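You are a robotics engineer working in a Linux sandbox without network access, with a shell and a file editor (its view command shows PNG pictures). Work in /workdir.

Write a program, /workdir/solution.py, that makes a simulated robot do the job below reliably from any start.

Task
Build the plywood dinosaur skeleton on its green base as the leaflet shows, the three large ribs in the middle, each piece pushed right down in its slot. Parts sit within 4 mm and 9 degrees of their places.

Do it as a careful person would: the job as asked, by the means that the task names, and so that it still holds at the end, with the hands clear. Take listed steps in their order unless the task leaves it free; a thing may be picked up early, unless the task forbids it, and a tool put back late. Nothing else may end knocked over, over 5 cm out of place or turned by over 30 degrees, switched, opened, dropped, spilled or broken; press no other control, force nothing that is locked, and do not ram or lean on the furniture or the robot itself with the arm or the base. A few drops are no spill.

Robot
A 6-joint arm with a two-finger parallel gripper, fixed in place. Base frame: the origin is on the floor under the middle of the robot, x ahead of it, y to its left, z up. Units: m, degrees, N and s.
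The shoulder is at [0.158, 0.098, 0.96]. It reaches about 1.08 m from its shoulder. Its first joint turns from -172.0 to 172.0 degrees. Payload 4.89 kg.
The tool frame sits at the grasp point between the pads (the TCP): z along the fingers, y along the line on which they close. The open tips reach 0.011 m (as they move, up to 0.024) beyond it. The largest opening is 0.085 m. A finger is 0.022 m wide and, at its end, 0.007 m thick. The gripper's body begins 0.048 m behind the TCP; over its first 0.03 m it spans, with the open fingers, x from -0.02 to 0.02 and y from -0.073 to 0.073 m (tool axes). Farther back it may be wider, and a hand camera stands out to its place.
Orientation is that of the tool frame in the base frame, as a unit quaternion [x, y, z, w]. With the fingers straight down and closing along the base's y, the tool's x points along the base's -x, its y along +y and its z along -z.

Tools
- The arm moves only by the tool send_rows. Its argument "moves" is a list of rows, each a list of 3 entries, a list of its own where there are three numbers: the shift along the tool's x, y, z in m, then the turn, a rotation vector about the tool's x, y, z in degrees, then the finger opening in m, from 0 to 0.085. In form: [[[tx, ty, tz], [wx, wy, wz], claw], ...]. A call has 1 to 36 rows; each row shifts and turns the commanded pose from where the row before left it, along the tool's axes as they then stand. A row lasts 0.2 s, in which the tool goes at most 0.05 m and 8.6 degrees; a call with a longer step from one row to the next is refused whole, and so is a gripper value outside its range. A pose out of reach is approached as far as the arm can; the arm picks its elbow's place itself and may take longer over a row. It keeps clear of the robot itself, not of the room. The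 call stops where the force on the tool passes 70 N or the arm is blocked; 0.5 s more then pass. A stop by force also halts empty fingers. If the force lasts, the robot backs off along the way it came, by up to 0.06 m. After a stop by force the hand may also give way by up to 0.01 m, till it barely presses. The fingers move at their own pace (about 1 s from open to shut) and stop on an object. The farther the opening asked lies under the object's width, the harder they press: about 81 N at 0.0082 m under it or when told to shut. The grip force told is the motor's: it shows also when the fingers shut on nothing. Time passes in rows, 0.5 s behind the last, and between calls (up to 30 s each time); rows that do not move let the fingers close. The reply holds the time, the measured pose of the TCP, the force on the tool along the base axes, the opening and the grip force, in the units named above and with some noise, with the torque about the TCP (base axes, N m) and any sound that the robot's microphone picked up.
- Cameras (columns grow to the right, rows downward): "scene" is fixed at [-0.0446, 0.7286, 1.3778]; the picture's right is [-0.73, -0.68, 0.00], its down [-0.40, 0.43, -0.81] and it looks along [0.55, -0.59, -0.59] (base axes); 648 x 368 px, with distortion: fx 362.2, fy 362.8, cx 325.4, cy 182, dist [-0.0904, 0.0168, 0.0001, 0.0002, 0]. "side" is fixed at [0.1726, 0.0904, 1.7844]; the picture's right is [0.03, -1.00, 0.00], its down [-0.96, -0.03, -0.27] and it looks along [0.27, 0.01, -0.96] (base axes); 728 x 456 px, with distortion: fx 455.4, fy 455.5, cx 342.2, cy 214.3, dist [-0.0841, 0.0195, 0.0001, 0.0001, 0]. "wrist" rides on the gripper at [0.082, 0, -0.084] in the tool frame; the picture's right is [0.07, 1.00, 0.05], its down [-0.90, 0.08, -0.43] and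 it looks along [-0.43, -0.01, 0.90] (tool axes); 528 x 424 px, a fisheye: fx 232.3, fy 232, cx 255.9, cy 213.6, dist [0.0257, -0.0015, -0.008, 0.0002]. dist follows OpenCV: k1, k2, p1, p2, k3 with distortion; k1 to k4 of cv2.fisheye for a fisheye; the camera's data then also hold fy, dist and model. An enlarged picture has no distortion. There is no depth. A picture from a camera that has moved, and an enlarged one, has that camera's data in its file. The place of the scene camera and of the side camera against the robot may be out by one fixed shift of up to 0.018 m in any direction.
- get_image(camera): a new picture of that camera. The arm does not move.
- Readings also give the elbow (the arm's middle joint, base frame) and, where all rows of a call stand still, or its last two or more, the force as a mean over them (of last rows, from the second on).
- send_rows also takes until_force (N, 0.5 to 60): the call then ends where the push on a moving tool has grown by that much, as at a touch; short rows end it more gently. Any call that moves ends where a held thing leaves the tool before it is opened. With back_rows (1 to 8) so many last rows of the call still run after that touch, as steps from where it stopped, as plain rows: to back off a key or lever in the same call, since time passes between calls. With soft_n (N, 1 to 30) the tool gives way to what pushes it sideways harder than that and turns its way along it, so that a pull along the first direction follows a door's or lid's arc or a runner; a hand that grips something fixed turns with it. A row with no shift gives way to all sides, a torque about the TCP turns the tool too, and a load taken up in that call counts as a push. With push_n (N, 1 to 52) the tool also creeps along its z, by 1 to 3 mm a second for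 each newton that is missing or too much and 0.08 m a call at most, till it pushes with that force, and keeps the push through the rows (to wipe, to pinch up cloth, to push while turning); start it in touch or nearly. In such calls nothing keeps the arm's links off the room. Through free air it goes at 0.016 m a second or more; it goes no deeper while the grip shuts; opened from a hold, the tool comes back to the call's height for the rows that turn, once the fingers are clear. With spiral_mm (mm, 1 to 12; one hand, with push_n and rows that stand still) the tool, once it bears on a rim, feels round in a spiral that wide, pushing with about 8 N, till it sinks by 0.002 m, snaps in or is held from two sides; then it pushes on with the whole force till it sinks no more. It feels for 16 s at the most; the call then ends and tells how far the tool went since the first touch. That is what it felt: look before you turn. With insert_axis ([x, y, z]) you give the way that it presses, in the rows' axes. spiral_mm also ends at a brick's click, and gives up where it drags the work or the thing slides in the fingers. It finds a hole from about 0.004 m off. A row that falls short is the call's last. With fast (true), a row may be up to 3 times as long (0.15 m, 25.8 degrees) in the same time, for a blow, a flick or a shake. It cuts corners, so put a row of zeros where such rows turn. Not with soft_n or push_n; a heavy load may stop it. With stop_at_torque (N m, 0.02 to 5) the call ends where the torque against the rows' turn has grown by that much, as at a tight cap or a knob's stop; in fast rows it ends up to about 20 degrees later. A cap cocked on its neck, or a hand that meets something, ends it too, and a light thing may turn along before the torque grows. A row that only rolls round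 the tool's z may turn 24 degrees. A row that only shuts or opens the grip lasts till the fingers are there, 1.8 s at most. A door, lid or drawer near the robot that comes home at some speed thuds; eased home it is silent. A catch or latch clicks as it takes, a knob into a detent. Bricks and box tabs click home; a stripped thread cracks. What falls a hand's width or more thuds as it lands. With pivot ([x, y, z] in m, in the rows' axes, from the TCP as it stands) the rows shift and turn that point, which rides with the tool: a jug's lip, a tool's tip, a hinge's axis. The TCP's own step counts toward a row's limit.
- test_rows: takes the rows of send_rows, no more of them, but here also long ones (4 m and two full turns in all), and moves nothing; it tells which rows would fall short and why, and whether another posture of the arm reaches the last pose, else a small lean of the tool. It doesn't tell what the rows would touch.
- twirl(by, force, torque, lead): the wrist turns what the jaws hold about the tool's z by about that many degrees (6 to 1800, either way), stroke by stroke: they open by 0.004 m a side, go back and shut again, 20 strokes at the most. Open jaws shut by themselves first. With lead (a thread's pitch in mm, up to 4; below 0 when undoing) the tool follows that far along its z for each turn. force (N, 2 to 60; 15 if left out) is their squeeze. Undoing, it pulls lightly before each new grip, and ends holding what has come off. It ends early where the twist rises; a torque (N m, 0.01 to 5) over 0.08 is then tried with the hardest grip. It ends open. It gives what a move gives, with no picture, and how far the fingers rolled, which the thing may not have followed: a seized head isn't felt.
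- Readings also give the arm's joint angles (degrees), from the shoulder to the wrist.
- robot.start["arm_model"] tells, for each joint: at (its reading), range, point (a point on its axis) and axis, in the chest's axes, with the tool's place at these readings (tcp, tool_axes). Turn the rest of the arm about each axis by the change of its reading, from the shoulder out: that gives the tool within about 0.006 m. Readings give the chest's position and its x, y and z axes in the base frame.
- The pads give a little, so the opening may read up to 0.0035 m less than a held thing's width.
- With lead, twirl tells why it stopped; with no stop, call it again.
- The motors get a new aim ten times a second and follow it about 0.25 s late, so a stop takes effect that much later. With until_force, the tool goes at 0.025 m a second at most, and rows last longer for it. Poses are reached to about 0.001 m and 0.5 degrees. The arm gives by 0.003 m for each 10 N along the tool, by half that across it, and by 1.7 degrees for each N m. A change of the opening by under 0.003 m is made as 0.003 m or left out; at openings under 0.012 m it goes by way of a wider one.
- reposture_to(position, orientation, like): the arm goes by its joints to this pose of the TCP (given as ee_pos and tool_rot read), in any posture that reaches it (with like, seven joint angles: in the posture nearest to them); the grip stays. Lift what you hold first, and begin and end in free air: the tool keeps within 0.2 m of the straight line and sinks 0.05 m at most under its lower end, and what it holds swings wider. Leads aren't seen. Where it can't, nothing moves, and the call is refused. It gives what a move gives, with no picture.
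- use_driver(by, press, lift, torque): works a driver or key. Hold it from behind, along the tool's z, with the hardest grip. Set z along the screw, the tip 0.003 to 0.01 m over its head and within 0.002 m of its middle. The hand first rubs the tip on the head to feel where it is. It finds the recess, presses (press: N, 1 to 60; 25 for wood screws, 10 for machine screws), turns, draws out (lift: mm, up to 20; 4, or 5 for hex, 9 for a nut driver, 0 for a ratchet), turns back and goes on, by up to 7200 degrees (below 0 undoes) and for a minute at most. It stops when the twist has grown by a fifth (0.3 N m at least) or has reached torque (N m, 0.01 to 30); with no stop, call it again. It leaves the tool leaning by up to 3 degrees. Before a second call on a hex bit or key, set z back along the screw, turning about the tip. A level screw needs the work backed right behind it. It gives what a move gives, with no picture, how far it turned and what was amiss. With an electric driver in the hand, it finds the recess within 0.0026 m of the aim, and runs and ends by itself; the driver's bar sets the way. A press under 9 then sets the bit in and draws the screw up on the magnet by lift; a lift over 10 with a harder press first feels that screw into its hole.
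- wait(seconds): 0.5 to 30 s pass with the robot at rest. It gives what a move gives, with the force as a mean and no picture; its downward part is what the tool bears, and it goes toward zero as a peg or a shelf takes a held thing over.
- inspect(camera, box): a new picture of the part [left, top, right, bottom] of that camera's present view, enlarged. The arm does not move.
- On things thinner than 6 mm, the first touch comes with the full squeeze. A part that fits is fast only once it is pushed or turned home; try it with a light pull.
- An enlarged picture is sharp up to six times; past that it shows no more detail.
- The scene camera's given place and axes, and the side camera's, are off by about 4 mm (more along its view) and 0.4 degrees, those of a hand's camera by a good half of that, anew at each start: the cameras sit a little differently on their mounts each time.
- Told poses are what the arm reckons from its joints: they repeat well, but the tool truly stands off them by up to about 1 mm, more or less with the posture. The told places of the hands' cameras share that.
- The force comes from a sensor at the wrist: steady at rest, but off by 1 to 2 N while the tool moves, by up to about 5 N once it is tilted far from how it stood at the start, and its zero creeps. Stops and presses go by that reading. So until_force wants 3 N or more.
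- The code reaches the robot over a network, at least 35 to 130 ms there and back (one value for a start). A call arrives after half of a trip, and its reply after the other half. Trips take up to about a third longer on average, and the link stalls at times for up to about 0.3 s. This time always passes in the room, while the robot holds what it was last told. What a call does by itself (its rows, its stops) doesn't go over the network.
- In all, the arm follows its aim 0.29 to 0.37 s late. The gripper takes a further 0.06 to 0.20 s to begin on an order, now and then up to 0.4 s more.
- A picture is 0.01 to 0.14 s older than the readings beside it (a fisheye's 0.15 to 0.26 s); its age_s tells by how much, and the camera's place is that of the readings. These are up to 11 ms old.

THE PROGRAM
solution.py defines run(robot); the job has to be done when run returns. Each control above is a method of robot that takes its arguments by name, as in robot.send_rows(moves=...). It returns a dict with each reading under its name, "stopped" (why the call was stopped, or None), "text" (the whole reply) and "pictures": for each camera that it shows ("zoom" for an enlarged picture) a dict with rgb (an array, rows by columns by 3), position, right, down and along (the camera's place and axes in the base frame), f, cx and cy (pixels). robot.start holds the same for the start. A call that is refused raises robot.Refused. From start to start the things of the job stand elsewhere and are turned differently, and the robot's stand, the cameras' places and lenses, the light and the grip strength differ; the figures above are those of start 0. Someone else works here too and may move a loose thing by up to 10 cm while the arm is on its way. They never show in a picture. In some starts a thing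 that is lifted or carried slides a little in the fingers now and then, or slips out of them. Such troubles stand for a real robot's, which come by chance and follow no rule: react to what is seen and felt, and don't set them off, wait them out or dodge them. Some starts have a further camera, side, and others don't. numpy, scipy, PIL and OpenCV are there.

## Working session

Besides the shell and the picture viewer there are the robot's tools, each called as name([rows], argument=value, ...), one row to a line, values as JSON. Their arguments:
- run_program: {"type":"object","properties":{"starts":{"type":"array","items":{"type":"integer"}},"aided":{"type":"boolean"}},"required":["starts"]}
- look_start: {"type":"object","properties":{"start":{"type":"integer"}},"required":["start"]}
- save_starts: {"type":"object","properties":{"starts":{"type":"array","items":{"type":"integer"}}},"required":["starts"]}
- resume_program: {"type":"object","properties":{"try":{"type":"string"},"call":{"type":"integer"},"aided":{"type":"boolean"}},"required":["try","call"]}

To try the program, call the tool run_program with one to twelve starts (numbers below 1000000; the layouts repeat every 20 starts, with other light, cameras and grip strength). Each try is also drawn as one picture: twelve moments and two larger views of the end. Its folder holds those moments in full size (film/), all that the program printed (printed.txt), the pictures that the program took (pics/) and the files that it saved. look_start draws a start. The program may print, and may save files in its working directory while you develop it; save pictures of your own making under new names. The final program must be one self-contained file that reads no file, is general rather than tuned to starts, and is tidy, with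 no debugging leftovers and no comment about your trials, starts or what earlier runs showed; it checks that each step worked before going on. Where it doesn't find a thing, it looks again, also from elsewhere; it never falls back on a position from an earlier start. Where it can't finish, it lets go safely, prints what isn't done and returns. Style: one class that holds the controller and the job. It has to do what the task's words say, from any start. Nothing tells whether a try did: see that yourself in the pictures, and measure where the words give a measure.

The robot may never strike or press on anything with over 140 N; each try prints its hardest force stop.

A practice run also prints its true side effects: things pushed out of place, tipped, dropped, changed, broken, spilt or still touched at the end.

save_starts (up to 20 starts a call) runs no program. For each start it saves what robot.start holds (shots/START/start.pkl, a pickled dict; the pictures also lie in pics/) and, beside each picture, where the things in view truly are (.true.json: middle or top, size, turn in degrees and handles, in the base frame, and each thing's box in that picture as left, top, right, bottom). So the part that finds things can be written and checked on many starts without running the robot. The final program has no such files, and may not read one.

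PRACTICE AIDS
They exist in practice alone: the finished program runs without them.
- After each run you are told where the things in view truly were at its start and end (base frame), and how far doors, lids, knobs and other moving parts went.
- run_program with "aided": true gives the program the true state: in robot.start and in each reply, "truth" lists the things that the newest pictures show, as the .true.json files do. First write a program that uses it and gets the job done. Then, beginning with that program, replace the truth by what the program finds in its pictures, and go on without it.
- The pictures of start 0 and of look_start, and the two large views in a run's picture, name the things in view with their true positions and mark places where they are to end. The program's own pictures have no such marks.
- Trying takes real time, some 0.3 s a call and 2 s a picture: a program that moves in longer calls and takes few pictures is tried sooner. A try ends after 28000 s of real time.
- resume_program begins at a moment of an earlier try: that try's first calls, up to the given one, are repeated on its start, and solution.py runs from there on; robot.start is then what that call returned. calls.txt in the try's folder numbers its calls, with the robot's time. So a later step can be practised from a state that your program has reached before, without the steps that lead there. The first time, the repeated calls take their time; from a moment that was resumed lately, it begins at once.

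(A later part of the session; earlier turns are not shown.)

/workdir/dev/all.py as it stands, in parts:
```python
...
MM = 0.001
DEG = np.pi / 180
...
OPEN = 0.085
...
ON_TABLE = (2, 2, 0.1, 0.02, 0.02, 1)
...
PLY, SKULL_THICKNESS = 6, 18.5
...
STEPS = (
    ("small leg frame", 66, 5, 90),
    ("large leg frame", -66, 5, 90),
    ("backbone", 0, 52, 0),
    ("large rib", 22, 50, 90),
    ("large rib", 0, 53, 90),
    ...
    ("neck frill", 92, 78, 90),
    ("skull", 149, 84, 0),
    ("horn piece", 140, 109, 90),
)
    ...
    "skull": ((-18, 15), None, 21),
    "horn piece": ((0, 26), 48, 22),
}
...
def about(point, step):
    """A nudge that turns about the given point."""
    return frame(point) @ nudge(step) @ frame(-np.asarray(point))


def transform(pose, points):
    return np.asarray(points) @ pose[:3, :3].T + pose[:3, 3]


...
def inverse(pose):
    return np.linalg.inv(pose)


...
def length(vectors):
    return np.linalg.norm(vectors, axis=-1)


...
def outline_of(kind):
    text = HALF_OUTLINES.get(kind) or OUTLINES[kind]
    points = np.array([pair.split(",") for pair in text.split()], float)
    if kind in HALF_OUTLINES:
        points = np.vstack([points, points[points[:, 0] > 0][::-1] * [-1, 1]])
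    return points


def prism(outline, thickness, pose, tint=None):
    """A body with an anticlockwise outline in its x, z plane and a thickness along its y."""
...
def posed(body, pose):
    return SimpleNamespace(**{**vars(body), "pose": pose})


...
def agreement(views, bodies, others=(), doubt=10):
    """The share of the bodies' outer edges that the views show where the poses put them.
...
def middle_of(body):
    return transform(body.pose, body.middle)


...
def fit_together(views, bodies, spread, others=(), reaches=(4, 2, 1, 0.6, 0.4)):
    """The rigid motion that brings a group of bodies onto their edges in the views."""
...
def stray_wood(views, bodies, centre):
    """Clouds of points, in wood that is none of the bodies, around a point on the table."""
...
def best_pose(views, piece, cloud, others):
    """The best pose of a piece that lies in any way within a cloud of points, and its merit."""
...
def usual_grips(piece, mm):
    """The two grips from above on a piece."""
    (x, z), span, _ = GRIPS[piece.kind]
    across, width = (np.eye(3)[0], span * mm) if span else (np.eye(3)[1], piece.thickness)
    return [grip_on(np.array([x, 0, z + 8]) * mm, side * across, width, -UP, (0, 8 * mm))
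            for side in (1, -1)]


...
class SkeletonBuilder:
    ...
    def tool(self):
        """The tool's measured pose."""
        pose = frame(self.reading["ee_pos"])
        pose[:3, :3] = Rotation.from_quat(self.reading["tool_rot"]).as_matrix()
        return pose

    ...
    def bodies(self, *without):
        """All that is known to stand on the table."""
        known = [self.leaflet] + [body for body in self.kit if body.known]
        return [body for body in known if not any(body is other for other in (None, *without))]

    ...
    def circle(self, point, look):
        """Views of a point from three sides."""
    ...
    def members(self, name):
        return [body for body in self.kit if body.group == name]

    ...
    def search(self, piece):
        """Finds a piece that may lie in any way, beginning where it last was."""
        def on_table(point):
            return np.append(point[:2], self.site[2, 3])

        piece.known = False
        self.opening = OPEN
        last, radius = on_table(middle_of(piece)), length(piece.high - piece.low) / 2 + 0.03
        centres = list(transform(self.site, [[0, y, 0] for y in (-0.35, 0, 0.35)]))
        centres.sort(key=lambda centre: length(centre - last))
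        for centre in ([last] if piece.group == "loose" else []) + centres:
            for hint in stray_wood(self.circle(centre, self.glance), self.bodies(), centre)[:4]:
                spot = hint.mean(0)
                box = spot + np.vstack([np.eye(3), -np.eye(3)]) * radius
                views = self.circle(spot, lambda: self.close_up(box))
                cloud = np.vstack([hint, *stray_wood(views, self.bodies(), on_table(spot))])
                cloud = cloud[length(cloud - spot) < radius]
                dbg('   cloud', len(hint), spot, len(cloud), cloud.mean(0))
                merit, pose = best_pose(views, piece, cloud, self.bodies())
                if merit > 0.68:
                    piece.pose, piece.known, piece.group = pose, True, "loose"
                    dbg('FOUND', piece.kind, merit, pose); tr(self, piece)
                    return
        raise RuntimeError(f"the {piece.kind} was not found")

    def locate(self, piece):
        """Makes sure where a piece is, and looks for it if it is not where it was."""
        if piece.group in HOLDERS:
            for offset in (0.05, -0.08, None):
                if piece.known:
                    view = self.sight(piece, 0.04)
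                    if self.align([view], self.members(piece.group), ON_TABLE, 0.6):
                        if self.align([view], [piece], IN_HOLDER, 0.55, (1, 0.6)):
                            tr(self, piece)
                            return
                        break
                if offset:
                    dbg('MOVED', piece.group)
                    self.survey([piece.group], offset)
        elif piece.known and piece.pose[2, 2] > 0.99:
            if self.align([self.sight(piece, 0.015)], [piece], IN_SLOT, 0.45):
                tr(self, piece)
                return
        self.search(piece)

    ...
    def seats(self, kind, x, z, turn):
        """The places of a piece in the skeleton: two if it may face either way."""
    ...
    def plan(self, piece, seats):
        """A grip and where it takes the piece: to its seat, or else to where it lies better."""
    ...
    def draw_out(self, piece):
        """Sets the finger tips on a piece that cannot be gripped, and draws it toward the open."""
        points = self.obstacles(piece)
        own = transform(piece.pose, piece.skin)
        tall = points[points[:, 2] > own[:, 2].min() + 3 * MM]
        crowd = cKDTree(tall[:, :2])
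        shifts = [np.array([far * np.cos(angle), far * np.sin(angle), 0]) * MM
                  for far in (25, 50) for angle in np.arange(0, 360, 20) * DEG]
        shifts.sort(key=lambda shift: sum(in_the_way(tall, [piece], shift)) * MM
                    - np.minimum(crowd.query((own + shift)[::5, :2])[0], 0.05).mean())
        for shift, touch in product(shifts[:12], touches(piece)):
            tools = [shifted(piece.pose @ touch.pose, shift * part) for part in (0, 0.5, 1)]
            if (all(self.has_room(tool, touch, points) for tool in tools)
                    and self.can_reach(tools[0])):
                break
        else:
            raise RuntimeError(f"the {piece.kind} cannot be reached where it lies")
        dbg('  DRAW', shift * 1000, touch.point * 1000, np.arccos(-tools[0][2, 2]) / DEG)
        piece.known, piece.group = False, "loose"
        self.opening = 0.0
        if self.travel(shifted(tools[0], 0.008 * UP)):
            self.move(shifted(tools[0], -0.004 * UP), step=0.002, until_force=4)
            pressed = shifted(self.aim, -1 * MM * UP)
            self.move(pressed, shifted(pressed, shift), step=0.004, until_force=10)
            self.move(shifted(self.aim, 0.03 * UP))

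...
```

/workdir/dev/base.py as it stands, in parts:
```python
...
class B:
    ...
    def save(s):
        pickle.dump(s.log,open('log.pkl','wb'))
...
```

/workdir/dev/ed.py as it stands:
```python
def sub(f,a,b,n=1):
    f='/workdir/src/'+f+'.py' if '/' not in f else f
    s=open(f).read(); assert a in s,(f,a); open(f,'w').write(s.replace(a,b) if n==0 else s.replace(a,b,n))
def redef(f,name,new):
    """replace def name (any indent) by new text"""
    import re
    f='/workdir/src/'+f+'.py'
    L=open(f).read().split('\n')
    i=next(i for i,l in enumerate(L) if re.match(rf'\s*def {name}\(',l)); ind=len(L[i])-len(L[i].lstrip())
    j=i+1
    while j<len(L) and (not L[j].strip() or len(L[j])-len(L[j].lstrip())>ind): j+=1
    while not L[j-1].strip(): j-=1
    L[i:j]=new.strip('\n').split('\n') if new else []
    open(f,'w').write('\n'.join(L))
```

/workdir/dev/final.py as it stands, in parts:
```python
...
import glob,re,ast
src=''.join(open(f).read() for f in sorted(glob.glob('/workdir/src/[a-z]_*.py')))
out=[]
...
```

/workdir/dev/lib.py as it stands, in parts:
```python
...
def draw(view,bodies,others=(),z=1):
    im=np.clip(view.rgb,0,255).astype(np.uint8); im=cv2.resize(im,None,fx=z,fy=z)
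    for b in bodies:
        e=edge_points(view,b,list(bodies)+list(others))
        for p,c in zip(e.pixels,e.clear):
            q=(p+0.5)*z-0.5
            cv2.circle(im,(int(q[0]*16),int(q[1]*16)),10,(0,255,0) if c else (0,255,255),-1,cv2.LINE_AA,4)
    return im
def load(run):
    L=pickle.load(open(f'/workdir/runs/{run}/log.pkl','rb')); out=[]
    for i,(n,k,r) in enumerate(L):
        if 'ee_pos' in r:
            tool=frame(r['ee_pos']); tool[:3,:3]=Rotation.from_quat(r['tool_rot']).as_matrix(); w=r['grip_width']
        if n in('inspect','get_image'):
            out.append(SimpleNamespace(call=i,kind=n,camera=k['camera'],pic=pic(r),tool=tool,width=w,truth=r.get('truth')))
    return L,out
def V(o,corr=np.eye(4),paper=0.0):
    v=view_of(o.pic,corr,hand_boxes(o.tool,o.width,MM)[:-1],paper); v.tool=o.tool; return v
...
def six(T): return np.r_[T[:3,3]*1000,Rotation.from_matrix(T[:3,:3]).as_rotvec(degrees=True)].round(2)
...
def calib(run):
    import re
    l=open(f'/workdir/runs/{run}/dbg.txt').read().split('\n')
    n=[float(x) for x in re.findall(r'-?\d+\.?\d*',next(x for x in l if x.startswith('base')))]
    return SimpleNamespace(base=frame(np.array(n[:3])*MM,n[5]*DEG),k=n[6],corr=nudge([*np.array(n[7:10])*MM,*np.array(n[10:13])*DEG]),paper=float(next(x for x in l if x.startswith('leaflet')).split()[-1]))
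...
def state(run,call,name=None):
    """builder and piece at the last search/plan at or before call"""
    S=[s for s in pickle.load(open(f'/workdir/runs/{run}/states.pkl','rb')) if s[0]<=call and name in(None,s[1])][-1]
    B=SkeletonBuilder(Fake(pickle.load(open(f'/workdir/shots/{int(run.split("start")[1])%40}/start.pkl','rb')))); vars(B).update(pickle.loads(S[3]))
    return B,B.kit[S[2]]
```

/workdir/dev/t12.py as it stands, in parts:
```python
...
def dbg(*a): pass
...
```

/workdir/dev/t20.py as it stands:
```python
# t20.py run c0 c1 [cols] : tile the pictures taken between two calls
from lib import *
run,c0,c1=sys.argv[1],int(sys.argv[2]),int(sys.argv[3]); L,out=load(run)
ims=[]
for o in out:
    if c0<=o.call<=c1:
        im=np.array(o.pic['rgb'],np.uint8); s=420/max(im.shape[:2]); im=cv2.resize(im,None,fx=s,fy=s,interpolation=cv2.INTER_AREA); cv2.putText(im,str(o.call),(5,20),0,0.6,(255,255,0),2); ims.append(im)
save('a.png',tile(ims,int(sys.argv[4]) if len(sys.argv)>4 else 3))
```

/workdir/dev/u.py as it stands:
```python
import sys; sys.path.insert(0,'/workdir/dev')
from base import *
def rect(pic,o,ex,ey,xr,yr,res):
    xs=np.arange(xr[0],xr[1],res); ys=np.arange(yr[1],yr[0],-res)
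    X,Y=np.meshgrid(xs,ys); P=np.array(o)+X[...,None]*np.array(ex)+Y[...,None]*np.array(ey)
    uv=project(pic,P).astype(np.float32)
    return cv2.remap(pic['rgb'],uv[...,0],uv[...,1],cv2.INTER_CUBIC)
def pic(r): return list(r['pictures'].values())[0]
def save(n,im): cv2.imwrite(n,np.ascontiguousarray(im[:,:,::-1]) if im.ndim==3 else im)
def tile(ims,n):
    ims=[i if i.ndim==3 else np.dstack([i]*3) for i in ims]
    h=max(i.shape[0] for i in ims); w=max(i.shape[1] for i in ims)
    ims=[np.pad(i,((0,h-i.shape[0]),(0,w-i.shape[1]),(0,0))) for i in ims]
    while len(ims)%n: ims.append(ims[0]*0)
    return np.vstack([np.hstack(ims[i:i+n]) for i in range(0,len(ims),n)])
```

View /workdir/dev/a.png

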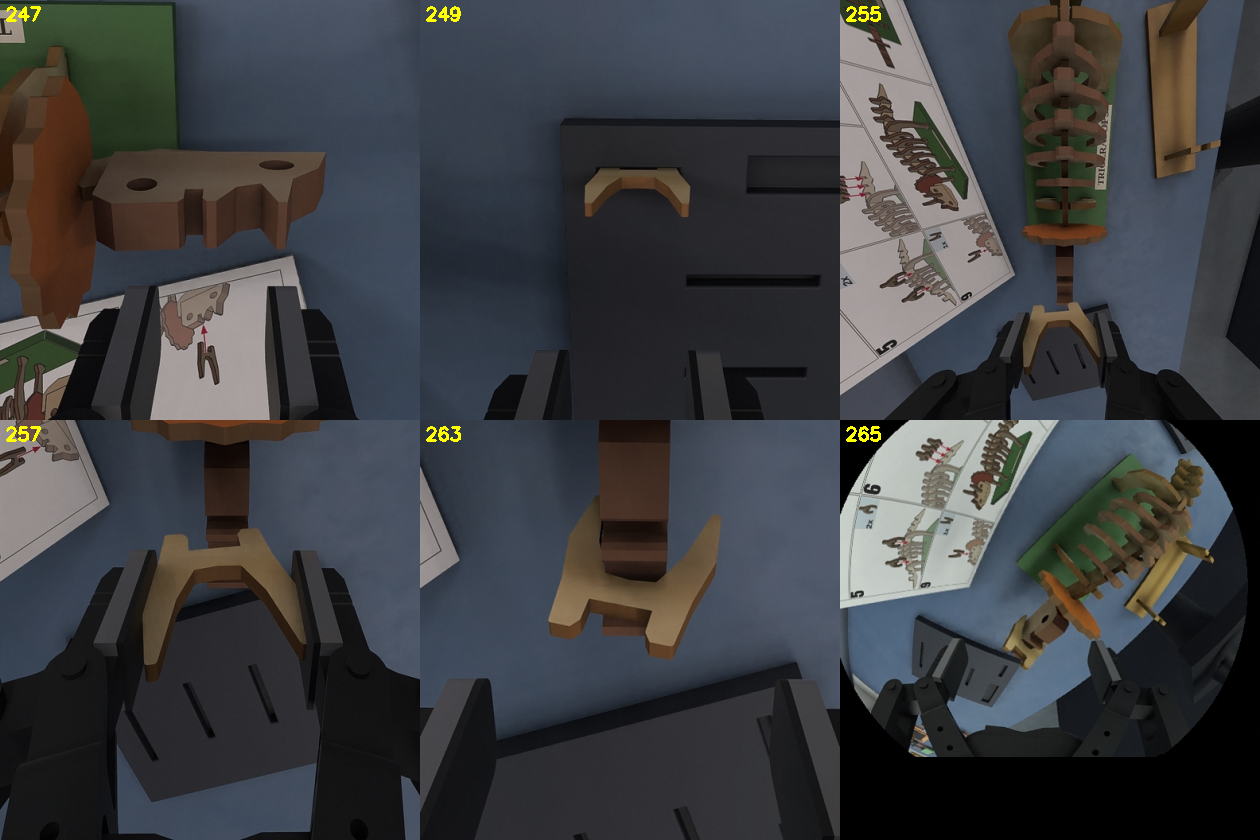

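```bash
cd /workdir/dev && cat t12.py; cat > t21.py <<'EOF'
from lib import *
run='021_start31'; L,out=load(run); c=calib(run); k=c.k*MM
p=prism(outline_of('horn piece')*k,PLY*k,np.eye(4),'wood'); p.kind='horn piece'
ims=[]
for o in out:
    if o.call in(255,257):
        t=[t for t in o.truth if t['name']=='horn piece'][0]; print(t)
        print('centre in tool',transform(inverse(o.tool),t['centre'])*1000,o.width)
        g=usual_grips(p,k)[0]; ih=inverse(g.pose); print('nominal',transform(ih,p.middle)*1000)
        v=V(o,c.corr,c.paper); pad=transform(ih,g.point)
        for a in(0,-8.5):
            q=posed(p,o.tool@about(pad,[0,0,0,0,a*DEG,0])@ih); im=draw(v,[q]); print(a,agreement([v],[q]),transform(inverse(o.tool),middle_of(q))*1000)
            if o.call==257: ims.append(im)
save('a.png',tile(ims,2))
EOF
python3 t21.py
```

```text
from lib import *
import os
def dbg(*a): pass
if not os.path.exists('inhand.pkl'):
    D=pickle.load(open('survey.pkl','rb')); C=[]
    for s,d in D.items():
        L,out=load(d.run)
        for o in out:
            if o.kind!='inspect' or o.camera!='wrist': continue
            j=o.call
            while 'grasp_force' not in L[j][2]: j-=1
            if L[j][2]['grasp_force']<30 or o.width<0.003: continue
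            ts=[t for t in o.truth or [] if t['name'].replace('dinosaur ','') in GRIPS]
            if not ts: continue
            t=min(ts,key=lambda t:length(t['centre']-transform(o.tool,[0,0,0.03])))
            if length(t['centre']-transform(o.tool,[0,0,0.03]))>0.05: continue
            C.append(SimpleNamespace(s=s,k=d.k,corr=d.corr,o=o,t=t))
    pickle.dump(C,open('inhand.pkl','wb'))
C=pickle.load(open('inhand.pkl','rb'))
R={}; ims=[]
t0=time.time()
for c in C:
    kind=c.t['name'].replace('dinosaur ',''); mm=c.k*MM
    b=prism(outline_of(kind)*mm,(SKULL_THICKNESS if kind=='skull' else PLY)*mm,np.eye(4),'wood'); b.kind=kind
    T=frame(c.t['centre'],(c.t['yaw']+180)*DEG)@frame(-b.middle)
    g=min(usual_grips(b,mm),key=lambda g:length(turn_between(c.o.tool@inverse(g.pose),T)))
    b.pose=c.o.tool@inverse(g.pose)
    e0=(c.t['centre']-middle_of(b))@b.pose[:3,:3]*1000
    if length(e0)>14: continue
    v=V(c.o,c.corr)
    p=posed(b,pose_between_pads(v,b,c.o.tool,g))
    e=(c.t['centre']-middle_of(p))@b.pose[:3,:3]*1000
    rot=turn_between(b.pose,p.pose)/DEG
    R.setdefault(kind,[]).append(np.r_[e0,e,rot,c.t['tilt']])
    if np.abs(e).max()>1.7 or np.abs(e0).max()>2.2 or abs(length(rot[:2])-c.t['tilt'])>1.2:
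        print(c.s,c.o.call,kind,e0.round(1),e.round(1),rot.round(1),c.t['tilt'])
        if np.abs(e).max()>1.7 or abs(length(rot[:2])-c.t['tilt'])>1.2: ims.append(cv2.resize(draw(v,[p]),(400,400)))
print(len(C),time.time()-t0)
for k,r in R.items():
    r=np.array(r); print(k,len(r),'mean',r.mean(0).round(2),'\n     std',r.std(0).round(2))
if ims: save('a.png',tile(ims[:12],4))
{'name': 'horn piece', 'centre': [0.494, 0.318, 0.928], 'size': [0.044, 0.006, 0.053], 'yaw': -171.0, 'tilt': 9, 'foot_top_z': [0.898, 0.957]}
centre in tool [-0.20380947 -0.77455069 14.80299068] 0.0449
nominal [ 0.       0.      18.62884]
0 0.2413793103448276 [-0.       0.      18.62884]
-8.5 0.4482758620689655 [-0.75279333  0.         18.57289779]
{'name': 'horn piece', 'centre': [0.494, 0.317, 0.894], 'size': [0.044, 0.006, 0.053], 'yaw': -171.0, 'tilt': 8, 'foot_top_z': [0.864, 0.923]}
centre in tool [ 0.33660533 -0.70506631 14.63009154] 0.0449
nominal [ 0.       0.      18.62884]
0 0.17613636363636365 [-0.       0.      18.62884]
-8.5 0.27586206896551724 [-0.75279333 -0.         18.57289779]
```

View /workdir/dev/a.png

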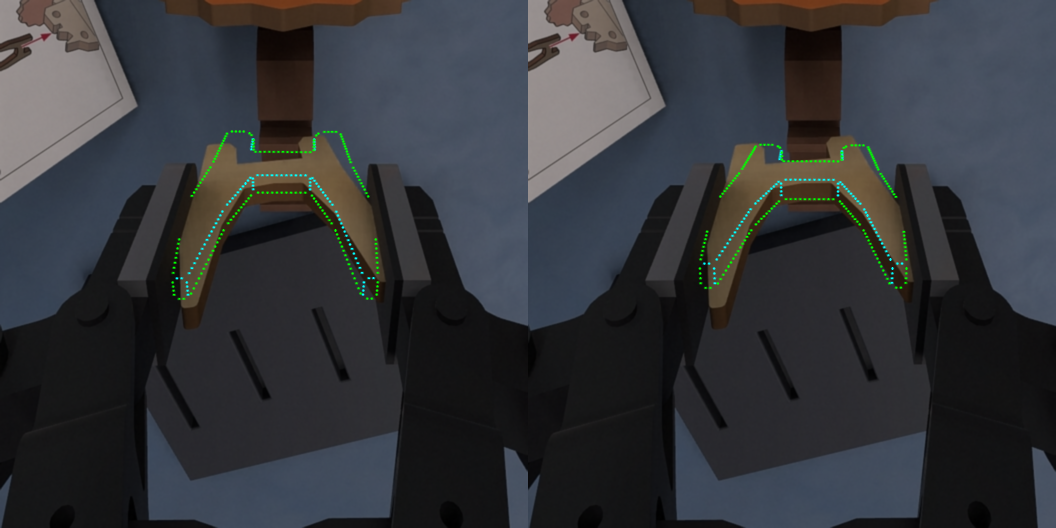

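```bash
cd /workdir/dev && cat > t22.py <<'EOF'
# t22.py run c0 c1 [name]: readings
from lib import *
run,c0,c1=sys.argv[1],int(sys.argv[2]),int(sys.argv[3]); L,out=load(run); name=sys.argv[4] if len(sys.argv)>4 else '-'
for i in range(c0,c1+1):
    n,k,r=L[i]; t=[(t['centre'],t['yaw'],t['tilt']) for t in r.get('truth') or [] if t['name'].endswith(name)]
    if 'ee_pos' in r: print(i,n[:5],len(k.get('moves',[])),r['time'],r['ee_pos'],r['force'],r['grip_width'],r['grasp_force'],(r['stopped'] or '')[:50],[l for l in r['text'].split('\n') if 'heard' in l])
    else: print(i,n,t)
EOF
python3 t22.py 021_start31 249 263 'horn piece'
```

```text
249 inspect [([0.408, 0.454, 0.766], 116.0, 0)]
250 send_ 8 501.0 [0.4095, 0.4541, 0.8198] [0.5, 0.4, 0.2] 0.0536 0.7  []
251 send_ 10 503.7 [0.4091, 0.4537, 0.7843] [0.0, -0.1, 0.0] 0.0536 0.0  []
252 send_ 2 505.6 [0.4092, 0.4537, 0.7846] [0.3, 0.3, 0.2] 0.0444 89.2  []
253 send_ 5 507.3 [0.4093, 0.4538, 0.8145] [-0.9, -0.7, 0.1] 0.0444 90.4  []
254 send_ 19 511.9 [0.4932, 0.3177, 0.9428] [0.1, -0.2, -0.1] 0.0449 90.5  []
255 inspect [([0.494, 0.318, 0.928], -171.0, 9)]
256 send_ 3 513.6 [0.4933, 0.318, 0.9086] [0.5, -0.5, 0.7] 0.0449 89.9  []
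257 inspect [([0.494, 0.317, 0.894], -171.0, 8)]
258 send_ 3 515.5 [0.493, 0.3179, 0.9015] [0.0, 0.1, -0.1] 0.0449 89.7  []
259 send_ 11 518.5 [0.4934, 0.3178, 0.8775] [-0.6, 2.3, 4.8] 0.0444 89.0  []
260 send_ 2 520.9 [0.4933, 0.3181, 0.8782] [0.2, 0.0, 0.3] 0.0536 0.1  []
261 send_ 3 522.2 [0.4945, 0.3191, 0.911] [0.6, -0.2, -0.8] 0.0536 0.1  []
262 send_ 8 524.5 [0.4932, 0.3177, 0.9248] [0.9, 1.1, 0.2] 0.0536 0.2  []
263 inspect [([0.494, 0.321, 0.837], -176.0, 157)]
```

```bash
cd /workdir; python3 - <<'EOF'
import glob,re
for d in sorted(glob.glob('/workdir/runs/0[12]*_start*')):
    try: L=open(d+'/dbg.txt').read().split('\n')
    except: continue
    if '018' in d: continue
    n=0; ev=[]
    for l in L:
        if l.startswith('STEP'): n+=1
        t=l.strip()
        if t.startswith('slid'):
            f=[float(x) for x in re.findall(r'-?\d+\.?\d*',t)]
            if max(map(abs,f[:3]))>1.6 or max(map(abs,f[3:]))>2: ev.append((n,f))
        if t.startswith('SLIPPED'): ev.append((n,'drop'))
    if ev: print(d.split('/')[-1],ev)
EOF
cd dev && python3 t12.py 2>&1 | head -60
```

```text
013_start11 [(13, 'drop')]
013_start12 [(2, 'drop')]
013_start13 [(4, 'drop')]
016_start0 [(5, 'drop')]
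016_start12 [(2, [-0.1, 0.1, 6.6, -0.1, -0.0, 0.0]), (4, [0.0, 0.0, 4.4, -0.2, -0.1, 0.0])]
016_start13 [(2, [0.1, -0.1, 3.0, -0.1, 0.0, 0.0]), (2, [-0.0, 0.2, 5.8, -0.0, 0.1, 0.0]), (13, 'drop')]
021_start24 [(1, 'drop'), (4, 'drop'), (6, 'drop')]
021_start27 [(1, [-0.7, -0.1, 6.0, 0.1, 0.4, -0.0]), (12, [0.0, -0.3, 6.9, 0.0, -0.1, -0.0])]
021_start29 [(6, [0.1, 0.0, 4.2, -0.0, -0.1, -0.2]), (12, [-0.3, -0.0, 1.9, 0.1, 1.0, -0.0])]
021_start31 [(5, [0.2, -0.1, 6.8, 0.1, 0.0, -0.1]), (6, [0.1, 0.1, 2.2, 0.0, 0.0, -0.0]), (14, [-0.0, 0.3, -1.7, 0.7, -2.8, -0.2])]
4 192 large rib [ 0.7 -0.2 -5.6] [ 0.8 -0.3 -1.4] [-0.1 -0.   0.1] 1
4 199 large rib [ 0.   0.3 -5.3] [ 0.3  0.1 -1.1] [0.  0.3 0. ] 1
4 499 skull [-0.2  0.5 -1.2] [-0.3  0.6 -0.9] [0.  1.1 0. ] 3
4 530 horn piece [ 0.6  1.1 -1. ] [ 0.5  0.8 -1. ] [ 0.2 -0.  -0.1] 2
4 537 horn piece [ 0.3  0.8 -1.1] [ 0.6  0.6 -1. ] [ 0.2  0.  -0. ] 2
3 53 large leg frame [ 0.5 -0.2 -5. ] [ 0.3  0.1 -0.1] [-0.  -0.1 -0. ] 0
3 56 large leg frame [-0.5  0.4 -4.8] [-1.1  0.3 -0.7] [-0.1 -0.  -0. ] 0
8 87 large rib [-0.6 -0.7 -4.9] [-0.2 -0.3 -0.7] [-0.2  0.2 -0.1] 0
8 89 large rib [-0.2 -0.5 -4.5] [ 0.6 -0.1 -0.6] [-0.3  0.4 -0. ] 0
8 134 small rib [-0.1 -0.6 -3. ] [ 0.4 -0.7  0. ] [ 0.2  0.3 -0. ] 0
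8 210 neck frill [ 0.5 -0.1 -0.2] [ 0.6 -0.1 -1.7] [0. 0. 0.] 0
9 70 backbone [-5.2 -0.6  0.2] [-5.2 -0.7 -0.7] [-0.  0. -0.] 1
9 73 backbone [-5.1 -0.9 -0. ] [-5.3 -0.9 -0.4] [-0.  -0.3 -0. ] 1
9 87 large rib [-1.1 -0.9 -5.3] [-1.1 -0.8 -0.2] [-0.1  0.   0. ] 0
9 89 large rib [-0.5 -0.4 -5.1] [-0.7 -0.1 -0.2] [-0.1  0.   0. ] 0
13 53 large leg frame [ 0.3  0.5 -6.9] [0.2 0.3 0. ] [-0.  -0.1 -0. ] 0
13 56 large leg frame [-0.1  0.  -6.2] [-0.1 -0.2  0.3] [-0.  0.  0.] 1
13 70 backbone [-7.   0.8 -0. ] [-6.4  0.6 -1.1] [-0.  0. -0.] 0
13 73 backbone [-7.6  0.2  0.3] [-7.  -0.  -1.1] [-0.  0.  0.] 2
13 161 small rib [ 0.2 -0.3 -6.4] [ 0.  -0.1  0.1] [-0.1 -0.1 -0. ] 0
220 19.7515230178833
small leg frame 22 mean [-0.27 -0.09 -0.14  0.11 -0.04 -0.17 -0.02  0.24 -0.01  0.14] 
     std [0.57 0.43 0.7  0.47 0.4  0.53 0.03 0.22 0.02 0.34]
large leg frame 21 mean [ 0.04  0.07 -0.97 -0.08  0.15  0.1  -0.03  0.01 -0.02  0.19] 
     std [0.6  0.45 2.39 0.53 0.43 0.67 0.04 0.18 0.03 0.39]
backbone 18 mean [-1.27 -0.11  0.3  -1.3  -0.02 -0.23 -0.01 -0.02 -0.01  0.22] 
     std [2.75 0.45 0.54 2.58 0.48 0.62 0.01 0.08 0.05 0.53]
large rib 54 mean [-0.03 -0.09 -0.64  0.    0.   -0.17  0.04  0.02  0.07  0.04] 
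     std [0.46 0.67 1.66 0.52 0.44 0.63 0.28 0.14 0.13 0.19]
small rib 31 mean [ 0.09  0.09 -0.55  0.13 -0.04 -0.09  0.17  0.01  0.    0.16] 
     std [0.42 0.47 1.28 0.44 0.39 0.62 0.35 0.22 0.11 0.45]
tail bone 42 mean [ 0.12  0.11 -0.41  0.18  0.13  0.04 -0.03  0.01  0.    0.12] 
     std [0.36 0.62 0.64 0.43 0.54 0.63 0.3  0.24 0.11 0.32]
neck frill 12 mean [ 0.48  0.08 -0.18  0.36 -0.01  0.08  0.01 -0.27  0.01  0.17] 
     std [0.42 0.43 0.61 0.41 0.43 0.99 0.01 0.32 0.01 0.37]
skull 10 mean [-0.12  0.04  0.18  0.05  0.15 -0.11  0.01  0.37  0.01  0.5 ] 
     std [0.5  0.29 0.98 0.34 0.38 0.56 0.03 0.34 0.02 1.02]
horn piece 8 mean [ 0.19  0.12 -0.74  0.18  0.2  -0.03  0.03 -0.07 -0.    0.5 ] 
     std [0.27 0.75 0.34 0.29 0.58 0.63 0.12 0.15 0.07 0.87]
```

```bash
cd /workdir/dev && python3 t16.py 021_start31:270
```

```text
clouds [0.493 0.317 0.734] [(25, [0.534, 0.262, 0.831])] 1s
```

View /workdir/dev/a.png

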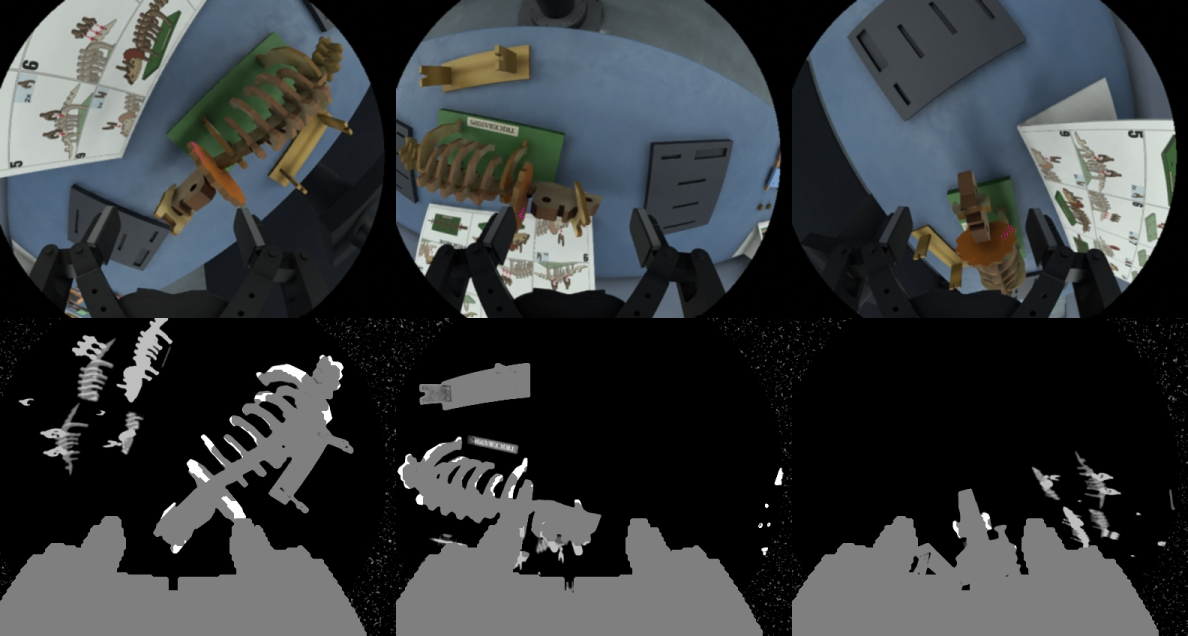

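```bash
cd /workdir/dev && cat > t23.py <<'EOF'
from lib import *
run='021_start31'; B,p=state(run,270,'search'); p.known=False; L,out=load(run); print(six(B.base.pose))
ims=[]
for o in out:
    if 263<=o.call<=275:
        v=V(o,B.correction,B.paper); sk=B.members('skeleton')
        m=fit_together([v],sk,(5,5,.1,.02,.02,3),(),(8,4,2,1,.6)); print(o.call,o.kind,o.pic.get('age_s'),six(inverse(B.base.pose)@m@B.base.pose),[ (t['name'],t['centre']) for t in o.truth if 'base' in t['name'] or 'frill' in t['name']])
        if o.kind=='get_image' and len(ims)<2: ims.append(draw(v,sk,z=1.3))
save('a.png',tile(ims,2))
EOF
python3 t23.py
```

```text
[512.22 189.48 734.45   0.02   0.03  98.65]
263 inspect 0.2 [-9.08  0.4  -0.    0.   -0.   -1.09] [('neck frill', [0.503, 0.258, 0.843]), ('skeleton base', [0.515, 0.173, 0.741])]
265 get_image 0.221 [ 4.65 -1.24  0.   -0.    0.   -0.11] [('neck frill', [0.503, 0.258, 0.843]), ('skeleton base', [0.515, 0.173, 0.741])]
267 get_image 0.225 [ 3.61 -1.19  0.01  0.    0.   -0.22] [('neck frill', [0.503, 0.258, 0.843]), ('skeleton base', [0.515, 0.173, 0.741])]
269 get_image 0.22 [-15.43  -0.71  -0.     0.     0.    -0.44] [('neck frill', [0.503, 0.258, 0.843]), ('skeleton base', [0.515, 0.173, 0.741])]
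271 inspect 0.197 [ 5.8  -0.98 -0.   -0.    0.   -0.24] [('neck frill', [0.503, 0.258, 0.843]), ('skeleton base', [0.515, 0.173, 0.741])]
273 inspect 0.225 [ 4.1   0.47 -0.02 -0.    0.   -0.31] [('neck frill', [0.503, 0.258, 0.843]), ('skeleton base', [0.515, 0.173, 0.741])]
275 inspect 0.22 [ 0.85  1.1  -0.    0.    0.   -0.06] [('neck frill', [0.503, 0.258, 0.843]), ('skeleton base', [0.515, 0.173, 0.741])]
```

View /workdir/dev/a.png

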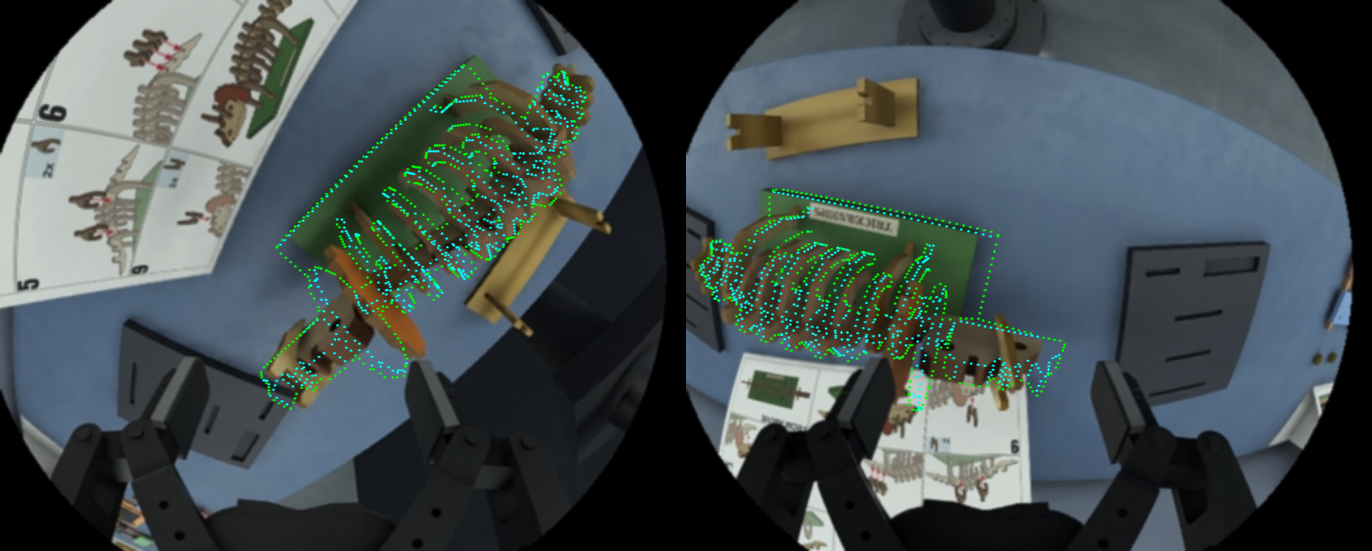

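```bash
cd /workdir/dev && cat > t24.py <<'EOF'
# jumps of holders/base/skull/leaflet in truth
import pickle,sys,glob,json,numpy as np
for d in sorted(sum([glob.glob(f'/workdir/runs/{a}*') for a in sys.argv[1:]],[])):
    L=pickle.load(open(d+'/log.pkl','rb')); last={}; ev=[]
    for i,(n,k,r) in enumerate(L):
        for t in r.get('truth') or []:
            if any(w in t['name'] for w in('holder','base','skull','leaflet')):
                c=np.r_[t['centre']]
                if t['name'] in last:
                    j,c0,y0=last[t['name']]
                    if (np.linalg.norm(c-c0)>0.0035 or abs(t['yaw']-y0)>2) and abs(c[2]-c0[2])<0.003 and not('skull' in t['name'] and c[2]>0.8): ev.append((t['name'],j,i,((c-c0)*1000).round().tolist(),t['yaw']-y0))
                last[t['name']]=(i,c,t['yaw'])
    print(d.split('/')[-1],ev)
EOF
python3 t24.py 012 013 015 016 021
```

```text
012_start0 []
012_start1 []
012_start2 []
013_start10 []
013_start11 []
013_start12 []
013_start13 []
013_start3 []
013_start5 []
013_start6 []
013_start7 []
013_start8 []
013_start9 []
015_start5 []
016_start0 [('leg holder', 97, 98, [11.0, 1.0, 0.0], 0.0), ('rib holder', 226, 227, [-19.0, -13.0, 0.0], 0.0), ('rib holder', 299, 300, [-8.0, -8.0, 0.0], 0.0), ('rib holder', 316, 317, [-7.0, -8.0, 0.0], -1.0)]
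016_start12 []
016_start13 []
021_start24 []
021_start27 []
021_start28 []
021_start29 []
021_start30 []
021_start31 [('skeleton base', 258, 259, [3.0, -16.0, 0.0], 0.0)]
```

```bash
cd /workdir && cat > dev/stats.py <<'EOF'
# per step: fit of the piece in its seat after letting go, and the number of probes
import glob,re,sys,numpy as np
np.set_printoptions(suppress=True,linewidth=200)
R={}
for d in sorted(sum([glob.glob(f'/workdir/runs/{a}*') for a in sys.argv[1:]],[])):
    L=open(d+'/dbg.txt').read().split('\n'); n=0; pr=0
    for i,l in enumerate(L):
        if l.startswith('STEP'): n+=1; pr=0
        if l.startswith('  in '):
            pr+=1
            if L[i+1].strip().startswith('fit'):
                f=[float(x) for x in re.findall(r'-?\d+\.?\d*',L[i+1])]; g=[float(x) for x in re.findall(r'-?\d+\.?\d*',l)]
                if f[1]>0.5: R.setdefault(n,[]).append(f[1:]+[pr,g[4],g[-1]])
for n,r in sorted(R.items()):
    r=np.array(r); print(n,len(r),'mean',r.mean(0).round(2),'std',r.std(0)[1:4].round(2),'min',r[:,0].min(),'probes',r[:,7].max())
EOF
python3 dev/stats.py 015 016 021
```

```text
1 10 mean [ 0.96 -0.07 -0.14 -0.61 -0.05  0.03  0.04  1.   -0.05  3.91] std [0.32 0.2  0.14] min 0.9195 probes 1.0
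2 10 mean [ 0.98 -0.2  -0.11  0.32 -0.12  0.02  0.05  1.   -0.59  4.61] std [0.35 0.28 0.22] min 0.9731 probes 1.0
3 10 mean [ 0.87  0.13 -0.36  0.34  0.04 -0.04 -0.07  1.   -0.12  4.02] std [0.35 0.25 0.29] min 0.7483 probes 1.0
4 10 mean [ 0.97 -0.23 -0.02  0.45  0.07  0.03 -0.01  1.   -0.18  5.64] std [0.32 0.41 0.27] min 0.942 probes 1.0
5 10 mean [ 0.96 -0.16 -0.02  0.35  0.12  0.06 -0.03  1.   -0.6   4.96] std [0.35 0.3  0.19] min 0.9605 probes 1.0
6 10 mean [ 0.96 -0.14 -0.02  0.47  0.23  0.07 -0.02  1.   -0.01  6.49] std [0.28 0.23 0.2 ] min 0.947 probes 1.0
7 10 mean [ 0.89  0.03  0.01  0.15 -0.18  0.04  0.07  1.    0.24  6.36] std [0.3  0.28 0.19] min 0.7736 probes 1.0
8 10 mean [ 0.9  -0.05  0.03 -0.19 -0.19  0.07 -0.01  1.    0.12  4.53] std [0.33 0.22 0.25] min 0.8387 probes 1.0
9 10 mean [ 0.96 -0.17  0.05  0.04 -0.05  0.07 -0.03  1.    0.77  2.76] std [0.55 0.32 0.32] min 0.9429 probes 1.0
10 10 mean [ 0.95 -0.08 -0.07  0.18 -0.04  0.1  -0.06  1.    1.06  1.03] std [0.26 0.33 0.23] min 0.9064 probes 1.0
11 10 mean [ 0.96 -0.03 -0.02  0.04 -0.04  0.07  0.02  1.    1.21  0.9 ] std [0.22 0.19 0.27] min 0.9509 probes 1.0
12 10 mean [ 0.95 -0.45 -0.09 -0.68 -0.04  0.13  0.06  1.    0.36  2.86] std [0.52 0.4  0.21] min 0.9281 probes 1.0
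13 10 mean [ 0.97  0.65 -0.04 -0.15  0.06 -0.04  0.14  1.5   0.65  2.33] std [0.31 0.31 0.34] min 0.9679 probes 5.0
14 8 mean [ 0.96 -0.28 -0.28  0.14 -0.21  0.04 -0.01  1.    1.4   0.85] std [0.35 0.58 0.29] min 0.932 probes 1.0
```

```bash
cd /workdir/dev && python3 - <<'EOF'
from ed import *
sub('a_head','("skull", 149, 84, 0)','("skull", 149.8, 84, 0)')
sub('a_head','("horn piece", 140, 109, 90)','("horn piece", 140.8, 109, 90)')
sub('a_head','"horn piece": ((0, 26), 48, 22)','"horn piece": ((17, 26), None, 22)')
redef('n_find','align','''
    def align(self, views, bodies, spread, least, reaches=(4, 2, 1, 0.6, 0.4), start=np.eye(4)):
        """Moves bodies, as one, onto their edges if the views agree well enough with that."""
        def moved(motion):
            return [posed(body, motion @ body.pose) for body in bodies]

        others = self.bodies(*bodies)
        motion = fit_together(views, moved(start), spread, others, reaches) @ start
        dbg('   fit', bodies[0].kind, len(bodies), agreement(views, moved(motion), others), inverse(bodies[0].pose) @ motion @ bodies[0].pose)
        if agreement(views, moved(motion), others) < least:
            return False
        for body in bodies:
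            body.pose = motion @ body.pose
        return True

    def follow(self, views, name, least=0.6):
        """Aligns a holder or the base, with its pieces, even if it was shoved by a few cm."""
        group = self.members(name)
        if self.align(views, group, ON_TABLE, 0.8):
            return True
        shove = fit_together(views, group[:1], (20, 20, 0.1, 0.02, 0.02, 8), self.bodies(*group),
                             (30, 20, 12, 7, 4))
        return (self.align(views, group, ON_TABLE, 0.7, start=shove)
                or self.align(views, group, ON_TABLE, least))
''')
sub('n_find',"if self.align([view], self.members(piece.group), ON_TABLE, 0.6):","if self.follow([view], piece.group):")
sub('n_find',"""            for hint in stray_wood(self.circle(centre, self.glance), self.bodies(), centre)[:4]:
""","""            views = self.circle(centre, self.glance)
            for name in {body.group for body in self.bodies(self.leaflet)
                         if length(middle_of(body) - centre) < 0.25} - {"loose"}:
                self.follow(views, name, 0.7)
            for hint in stray_wood(views, self.bodies(), centre)[:4]:
""")
sub('n_find',"""        piece.known = False
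        self.opening = OPEN
        last, radius""","""        piece.known, piece.group = False, "loose"
        self.opening = OPEN
        last, radius""")
sub('n_find',"""        for centre in ([last] if piece.group == "loose" else []) + centres:""","""        for centre in [last] * (piece.pose is not piece.drawn) + centres:""")
sub('n_find',"""piece.pose, piece.known, piece.group = pose, True, "loose\"""","""piece.pose, piece.known = pose, True""")
sub('p_job',"if not skeleton or self.align([wide], skeleton, ON_TABLE, 0.45):","if not skeleton or self.follow([wide], \"skeleton\", 0.5):")
sub('p_job',"""        self.align(views, skeleton, ON_TABLE, 0.45)
""","""        self.follow(views, "skeleton")
""")
EOF
cat > t23.py <<'EOF'
from lib import *
run='021_start31'; B,p=state(run,270,'search'); p.known=False; L,out=load(run); print(six(B.base.pose))
views=[V(o,B.correction,B.paper) for o in out if 265<=o.call<=269]; t=time.time()
for n in('skeleton','leg holder','backbone holder'): print(B.follow(views,n,0.7),time.time()-t)
print(six(B.base.pose))
centre=np.array([0.493,0.317,0.734]); cl=stray_wood(views,B.bodies(),centre); print([(len(c),c.mean(0).round(3)) for c in cl])
views=[V(o,B.correction,B.paper) for o in out if 271<=o.call<=275]
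m,p.pose=best_pose(views,p,cl[0],B.bodies()); print(m,middle_of(p)); p.known=True
t=time.time(); print(B.plan(p,B.seats(*STEPS[13])) is not None,time.time()-t)
EOF
python3 t23.py
```

```text
[512.22 189.48 734.45   0.02   0.03  98.65]Traceback (most recent call last):
  File "<stdin>", line 2, in <module>
  File "/workdir/dev/ed.py", line 3, in sub
    s=open(f).read(); assert a in s,(f,a); open(f,'w').write(s.replace(a,b) if n==0 else s.replace(a,b,n))
                             ^^^^^^
AssertionError: ('/workdir/src/a_head.py', '("skull", 149, 84, 0)')
Traceback (most recent call last):
  File "/workdir/dev/t23.py", line 4, in <module>
    for n in('skeleton','leg holder','backbone holder'): print(B.follow(views,n,0.7),time.time()-t)
                                                               ^^^^^^^^
AttributeError: 'SkeletonBuilder' object has no attribute 'follow'
```

```bash
cd /workdir/dev && cat > ed.py <<'EOF'
import glob,re
FILES=sorted(glob.glob('/workdir/src/[a-z]_*.py'))
def sub(a,b):
    """replace a unique text in whichever src file has it"""
    fs=[f for f in FILES if a in open(f).read()]; assert len(fs)==1,(fs,a)
    s=open(fs[0]).read(); assert s.count(a)==1,a; open(fs[0],'w').write(s.replace(a,b))
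def redef(name,new):
    """replace def name (any indent) by new text"""
    f,=[f for f in FILES if re.search(rf'^ {{0,4}}def {name}\(',open(f).read(),re.M)]
    L=open(f).read().split('\n')
    i=next(i for i,l in enumerate(L) if re.match(rf' {{0,4}}def {name}\(',l)); ind=len(L[i])-len(L[i].lstrip())
    j=i+1
    while j<len(L) and (not L[j].strip() or len(L[j])-len(L[j].lstrip())>ind): j+=1
    while not L[j-1].strip(): j-=1
    L[i:j]=new.strip('\n').split('\n') if new else []
    open(f,'w').write('\n'.join(L))
EOF
python3 - <<'EOF'
from ed import *
sub('("skull", 149, 84, 0)','("skull", 149.8, 84, 0)')
sub('("horn piece", 140, 109, 90)','("horn piece", 140.8, 109, 90)')
sub('"horn piece": ((0, 26), 48, 22)','"horn piece": ((17, 26), None, 22)')
redef('align','''
    def align(self, views, bodies, spread, least, reaches=(4, 2, 1, 0.6, 0.4), start=np.eye(4)):
        """Moves bodies, as one, onto their edges if the views agree well enough with that."""
        def moved(motion):
            return [posed(body, motion @ body.pose) for body in bodies]

        others = self.bodies(*bodies)
        motion = fit_together(views, moved(start), spread, others, reaches) @ start
        dbg('   fit', bodies[0].kind, len(bodies), agreement(views, moved(motion), others), inverse(bodies[0].pose) @ motion @ bodies[0].pose)
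        if agreement(views, moved(motion), others) < least:
            return False
        for body in bodies:
            body.pose = motion @ body.pose
        return True

    def follow(self, views, name, least=0.6):
        """Aligns a holder or the base, with its pieces, even if it was shoved by a few cm."""
        group = self.members(name)
        if self.align(views, group, ON_TABLE, 0.8):
            return True
        shove = fit_together(views, group[:1], (20, 20, 0.1, 0.02, 0.02, 8), self.bodies(*group),
                             (30, 20, 12, 7, 4))
        return (self.align(views, group, ON_TABLE, 0.7, start=shove)
                or self.align(views, group, ON_TABLE, least))
''')
sub("if self.align([view], self.members(piece.group), ON_TABLE, 0.6):","if self.follow([view], piece.group):")
sub("""            for hint in stray_wood(self.circle(centre, self.glance), self.bodies(), centre)[:4]:
""","""            views = self.circle(centre, self.glance)
            for name in {body.group for body in self.bodies(self.leaflet)
                         if length(middle_of(body) - centre) < 0.25} - {"loose"}:
                self.follow(views, name, 0.7)
            for hint in stray_wood(views, self.bodies(), centre)[:4]:
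""")
sub("""        piece.known = False
        self.opening = OPEN
        last, radius""","""        piece.known, piece.group = False, "loose"
        self.opening = OPEN
        last, radius""")
sub("""        for centre in ([last] if piece.group == "loose" else []) + centres:""","""        for centre in [last] * (piece.pose is not piece.drawn) + centres:""")
sub("""piece.pose, piece.known, piece.group = pose, True, "loose\"""","""piece.pose, piece.known = pose, True""")
sub("if not skeleton or self.align([wide], skeleton, ON_TABLE, 0.45):","if not skeleton or self.follow([wide], \"skeleton\", 0.5):")
sub("""        self.align(views, skeleton, ON_TABLE, 0.45)
""","""        self.follow(views, "skeleton")
""")
EOF
python3 t23.py 2>&1 | grep -v '^ \[' | cut -c1-150
```

```text
[512.22 189.48 734.45   0.02   0.03  98.65]
   fit base 14 0.346 [[ 1.     0.004  0.     0.004]
   fit base 14 0.926 [[ 1.     0.006  0.    -0.016]
True 1.924410343170166
   fit leg holder 1 0.974 [[ 1.    -0.002  0.     0.   ]
True 1.9756581783294678
   fit backbone holder 3 0.803 [[ 1.     0.009 -0.     0.   ]
True 2.12811541557312
[515.43 173.72 734.37   0.02   0.04  98.27]
[(39, array([0.481, 0.321, 0.85 ])), (25, array([0.512, 0.322, 0.836]))]
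   poses horn piece 0.181 [0.77  0.629 0.511 0.571 0.523 0.573 0.461 0.57  0.398 0.483 0.647 0.381]
0.7703703703703704 [0.49444625 0.32189538 0.83746206]
  plan flat w44 at[ 0 33] l18/9 f2.9 c22
True 8.70477032661438
```

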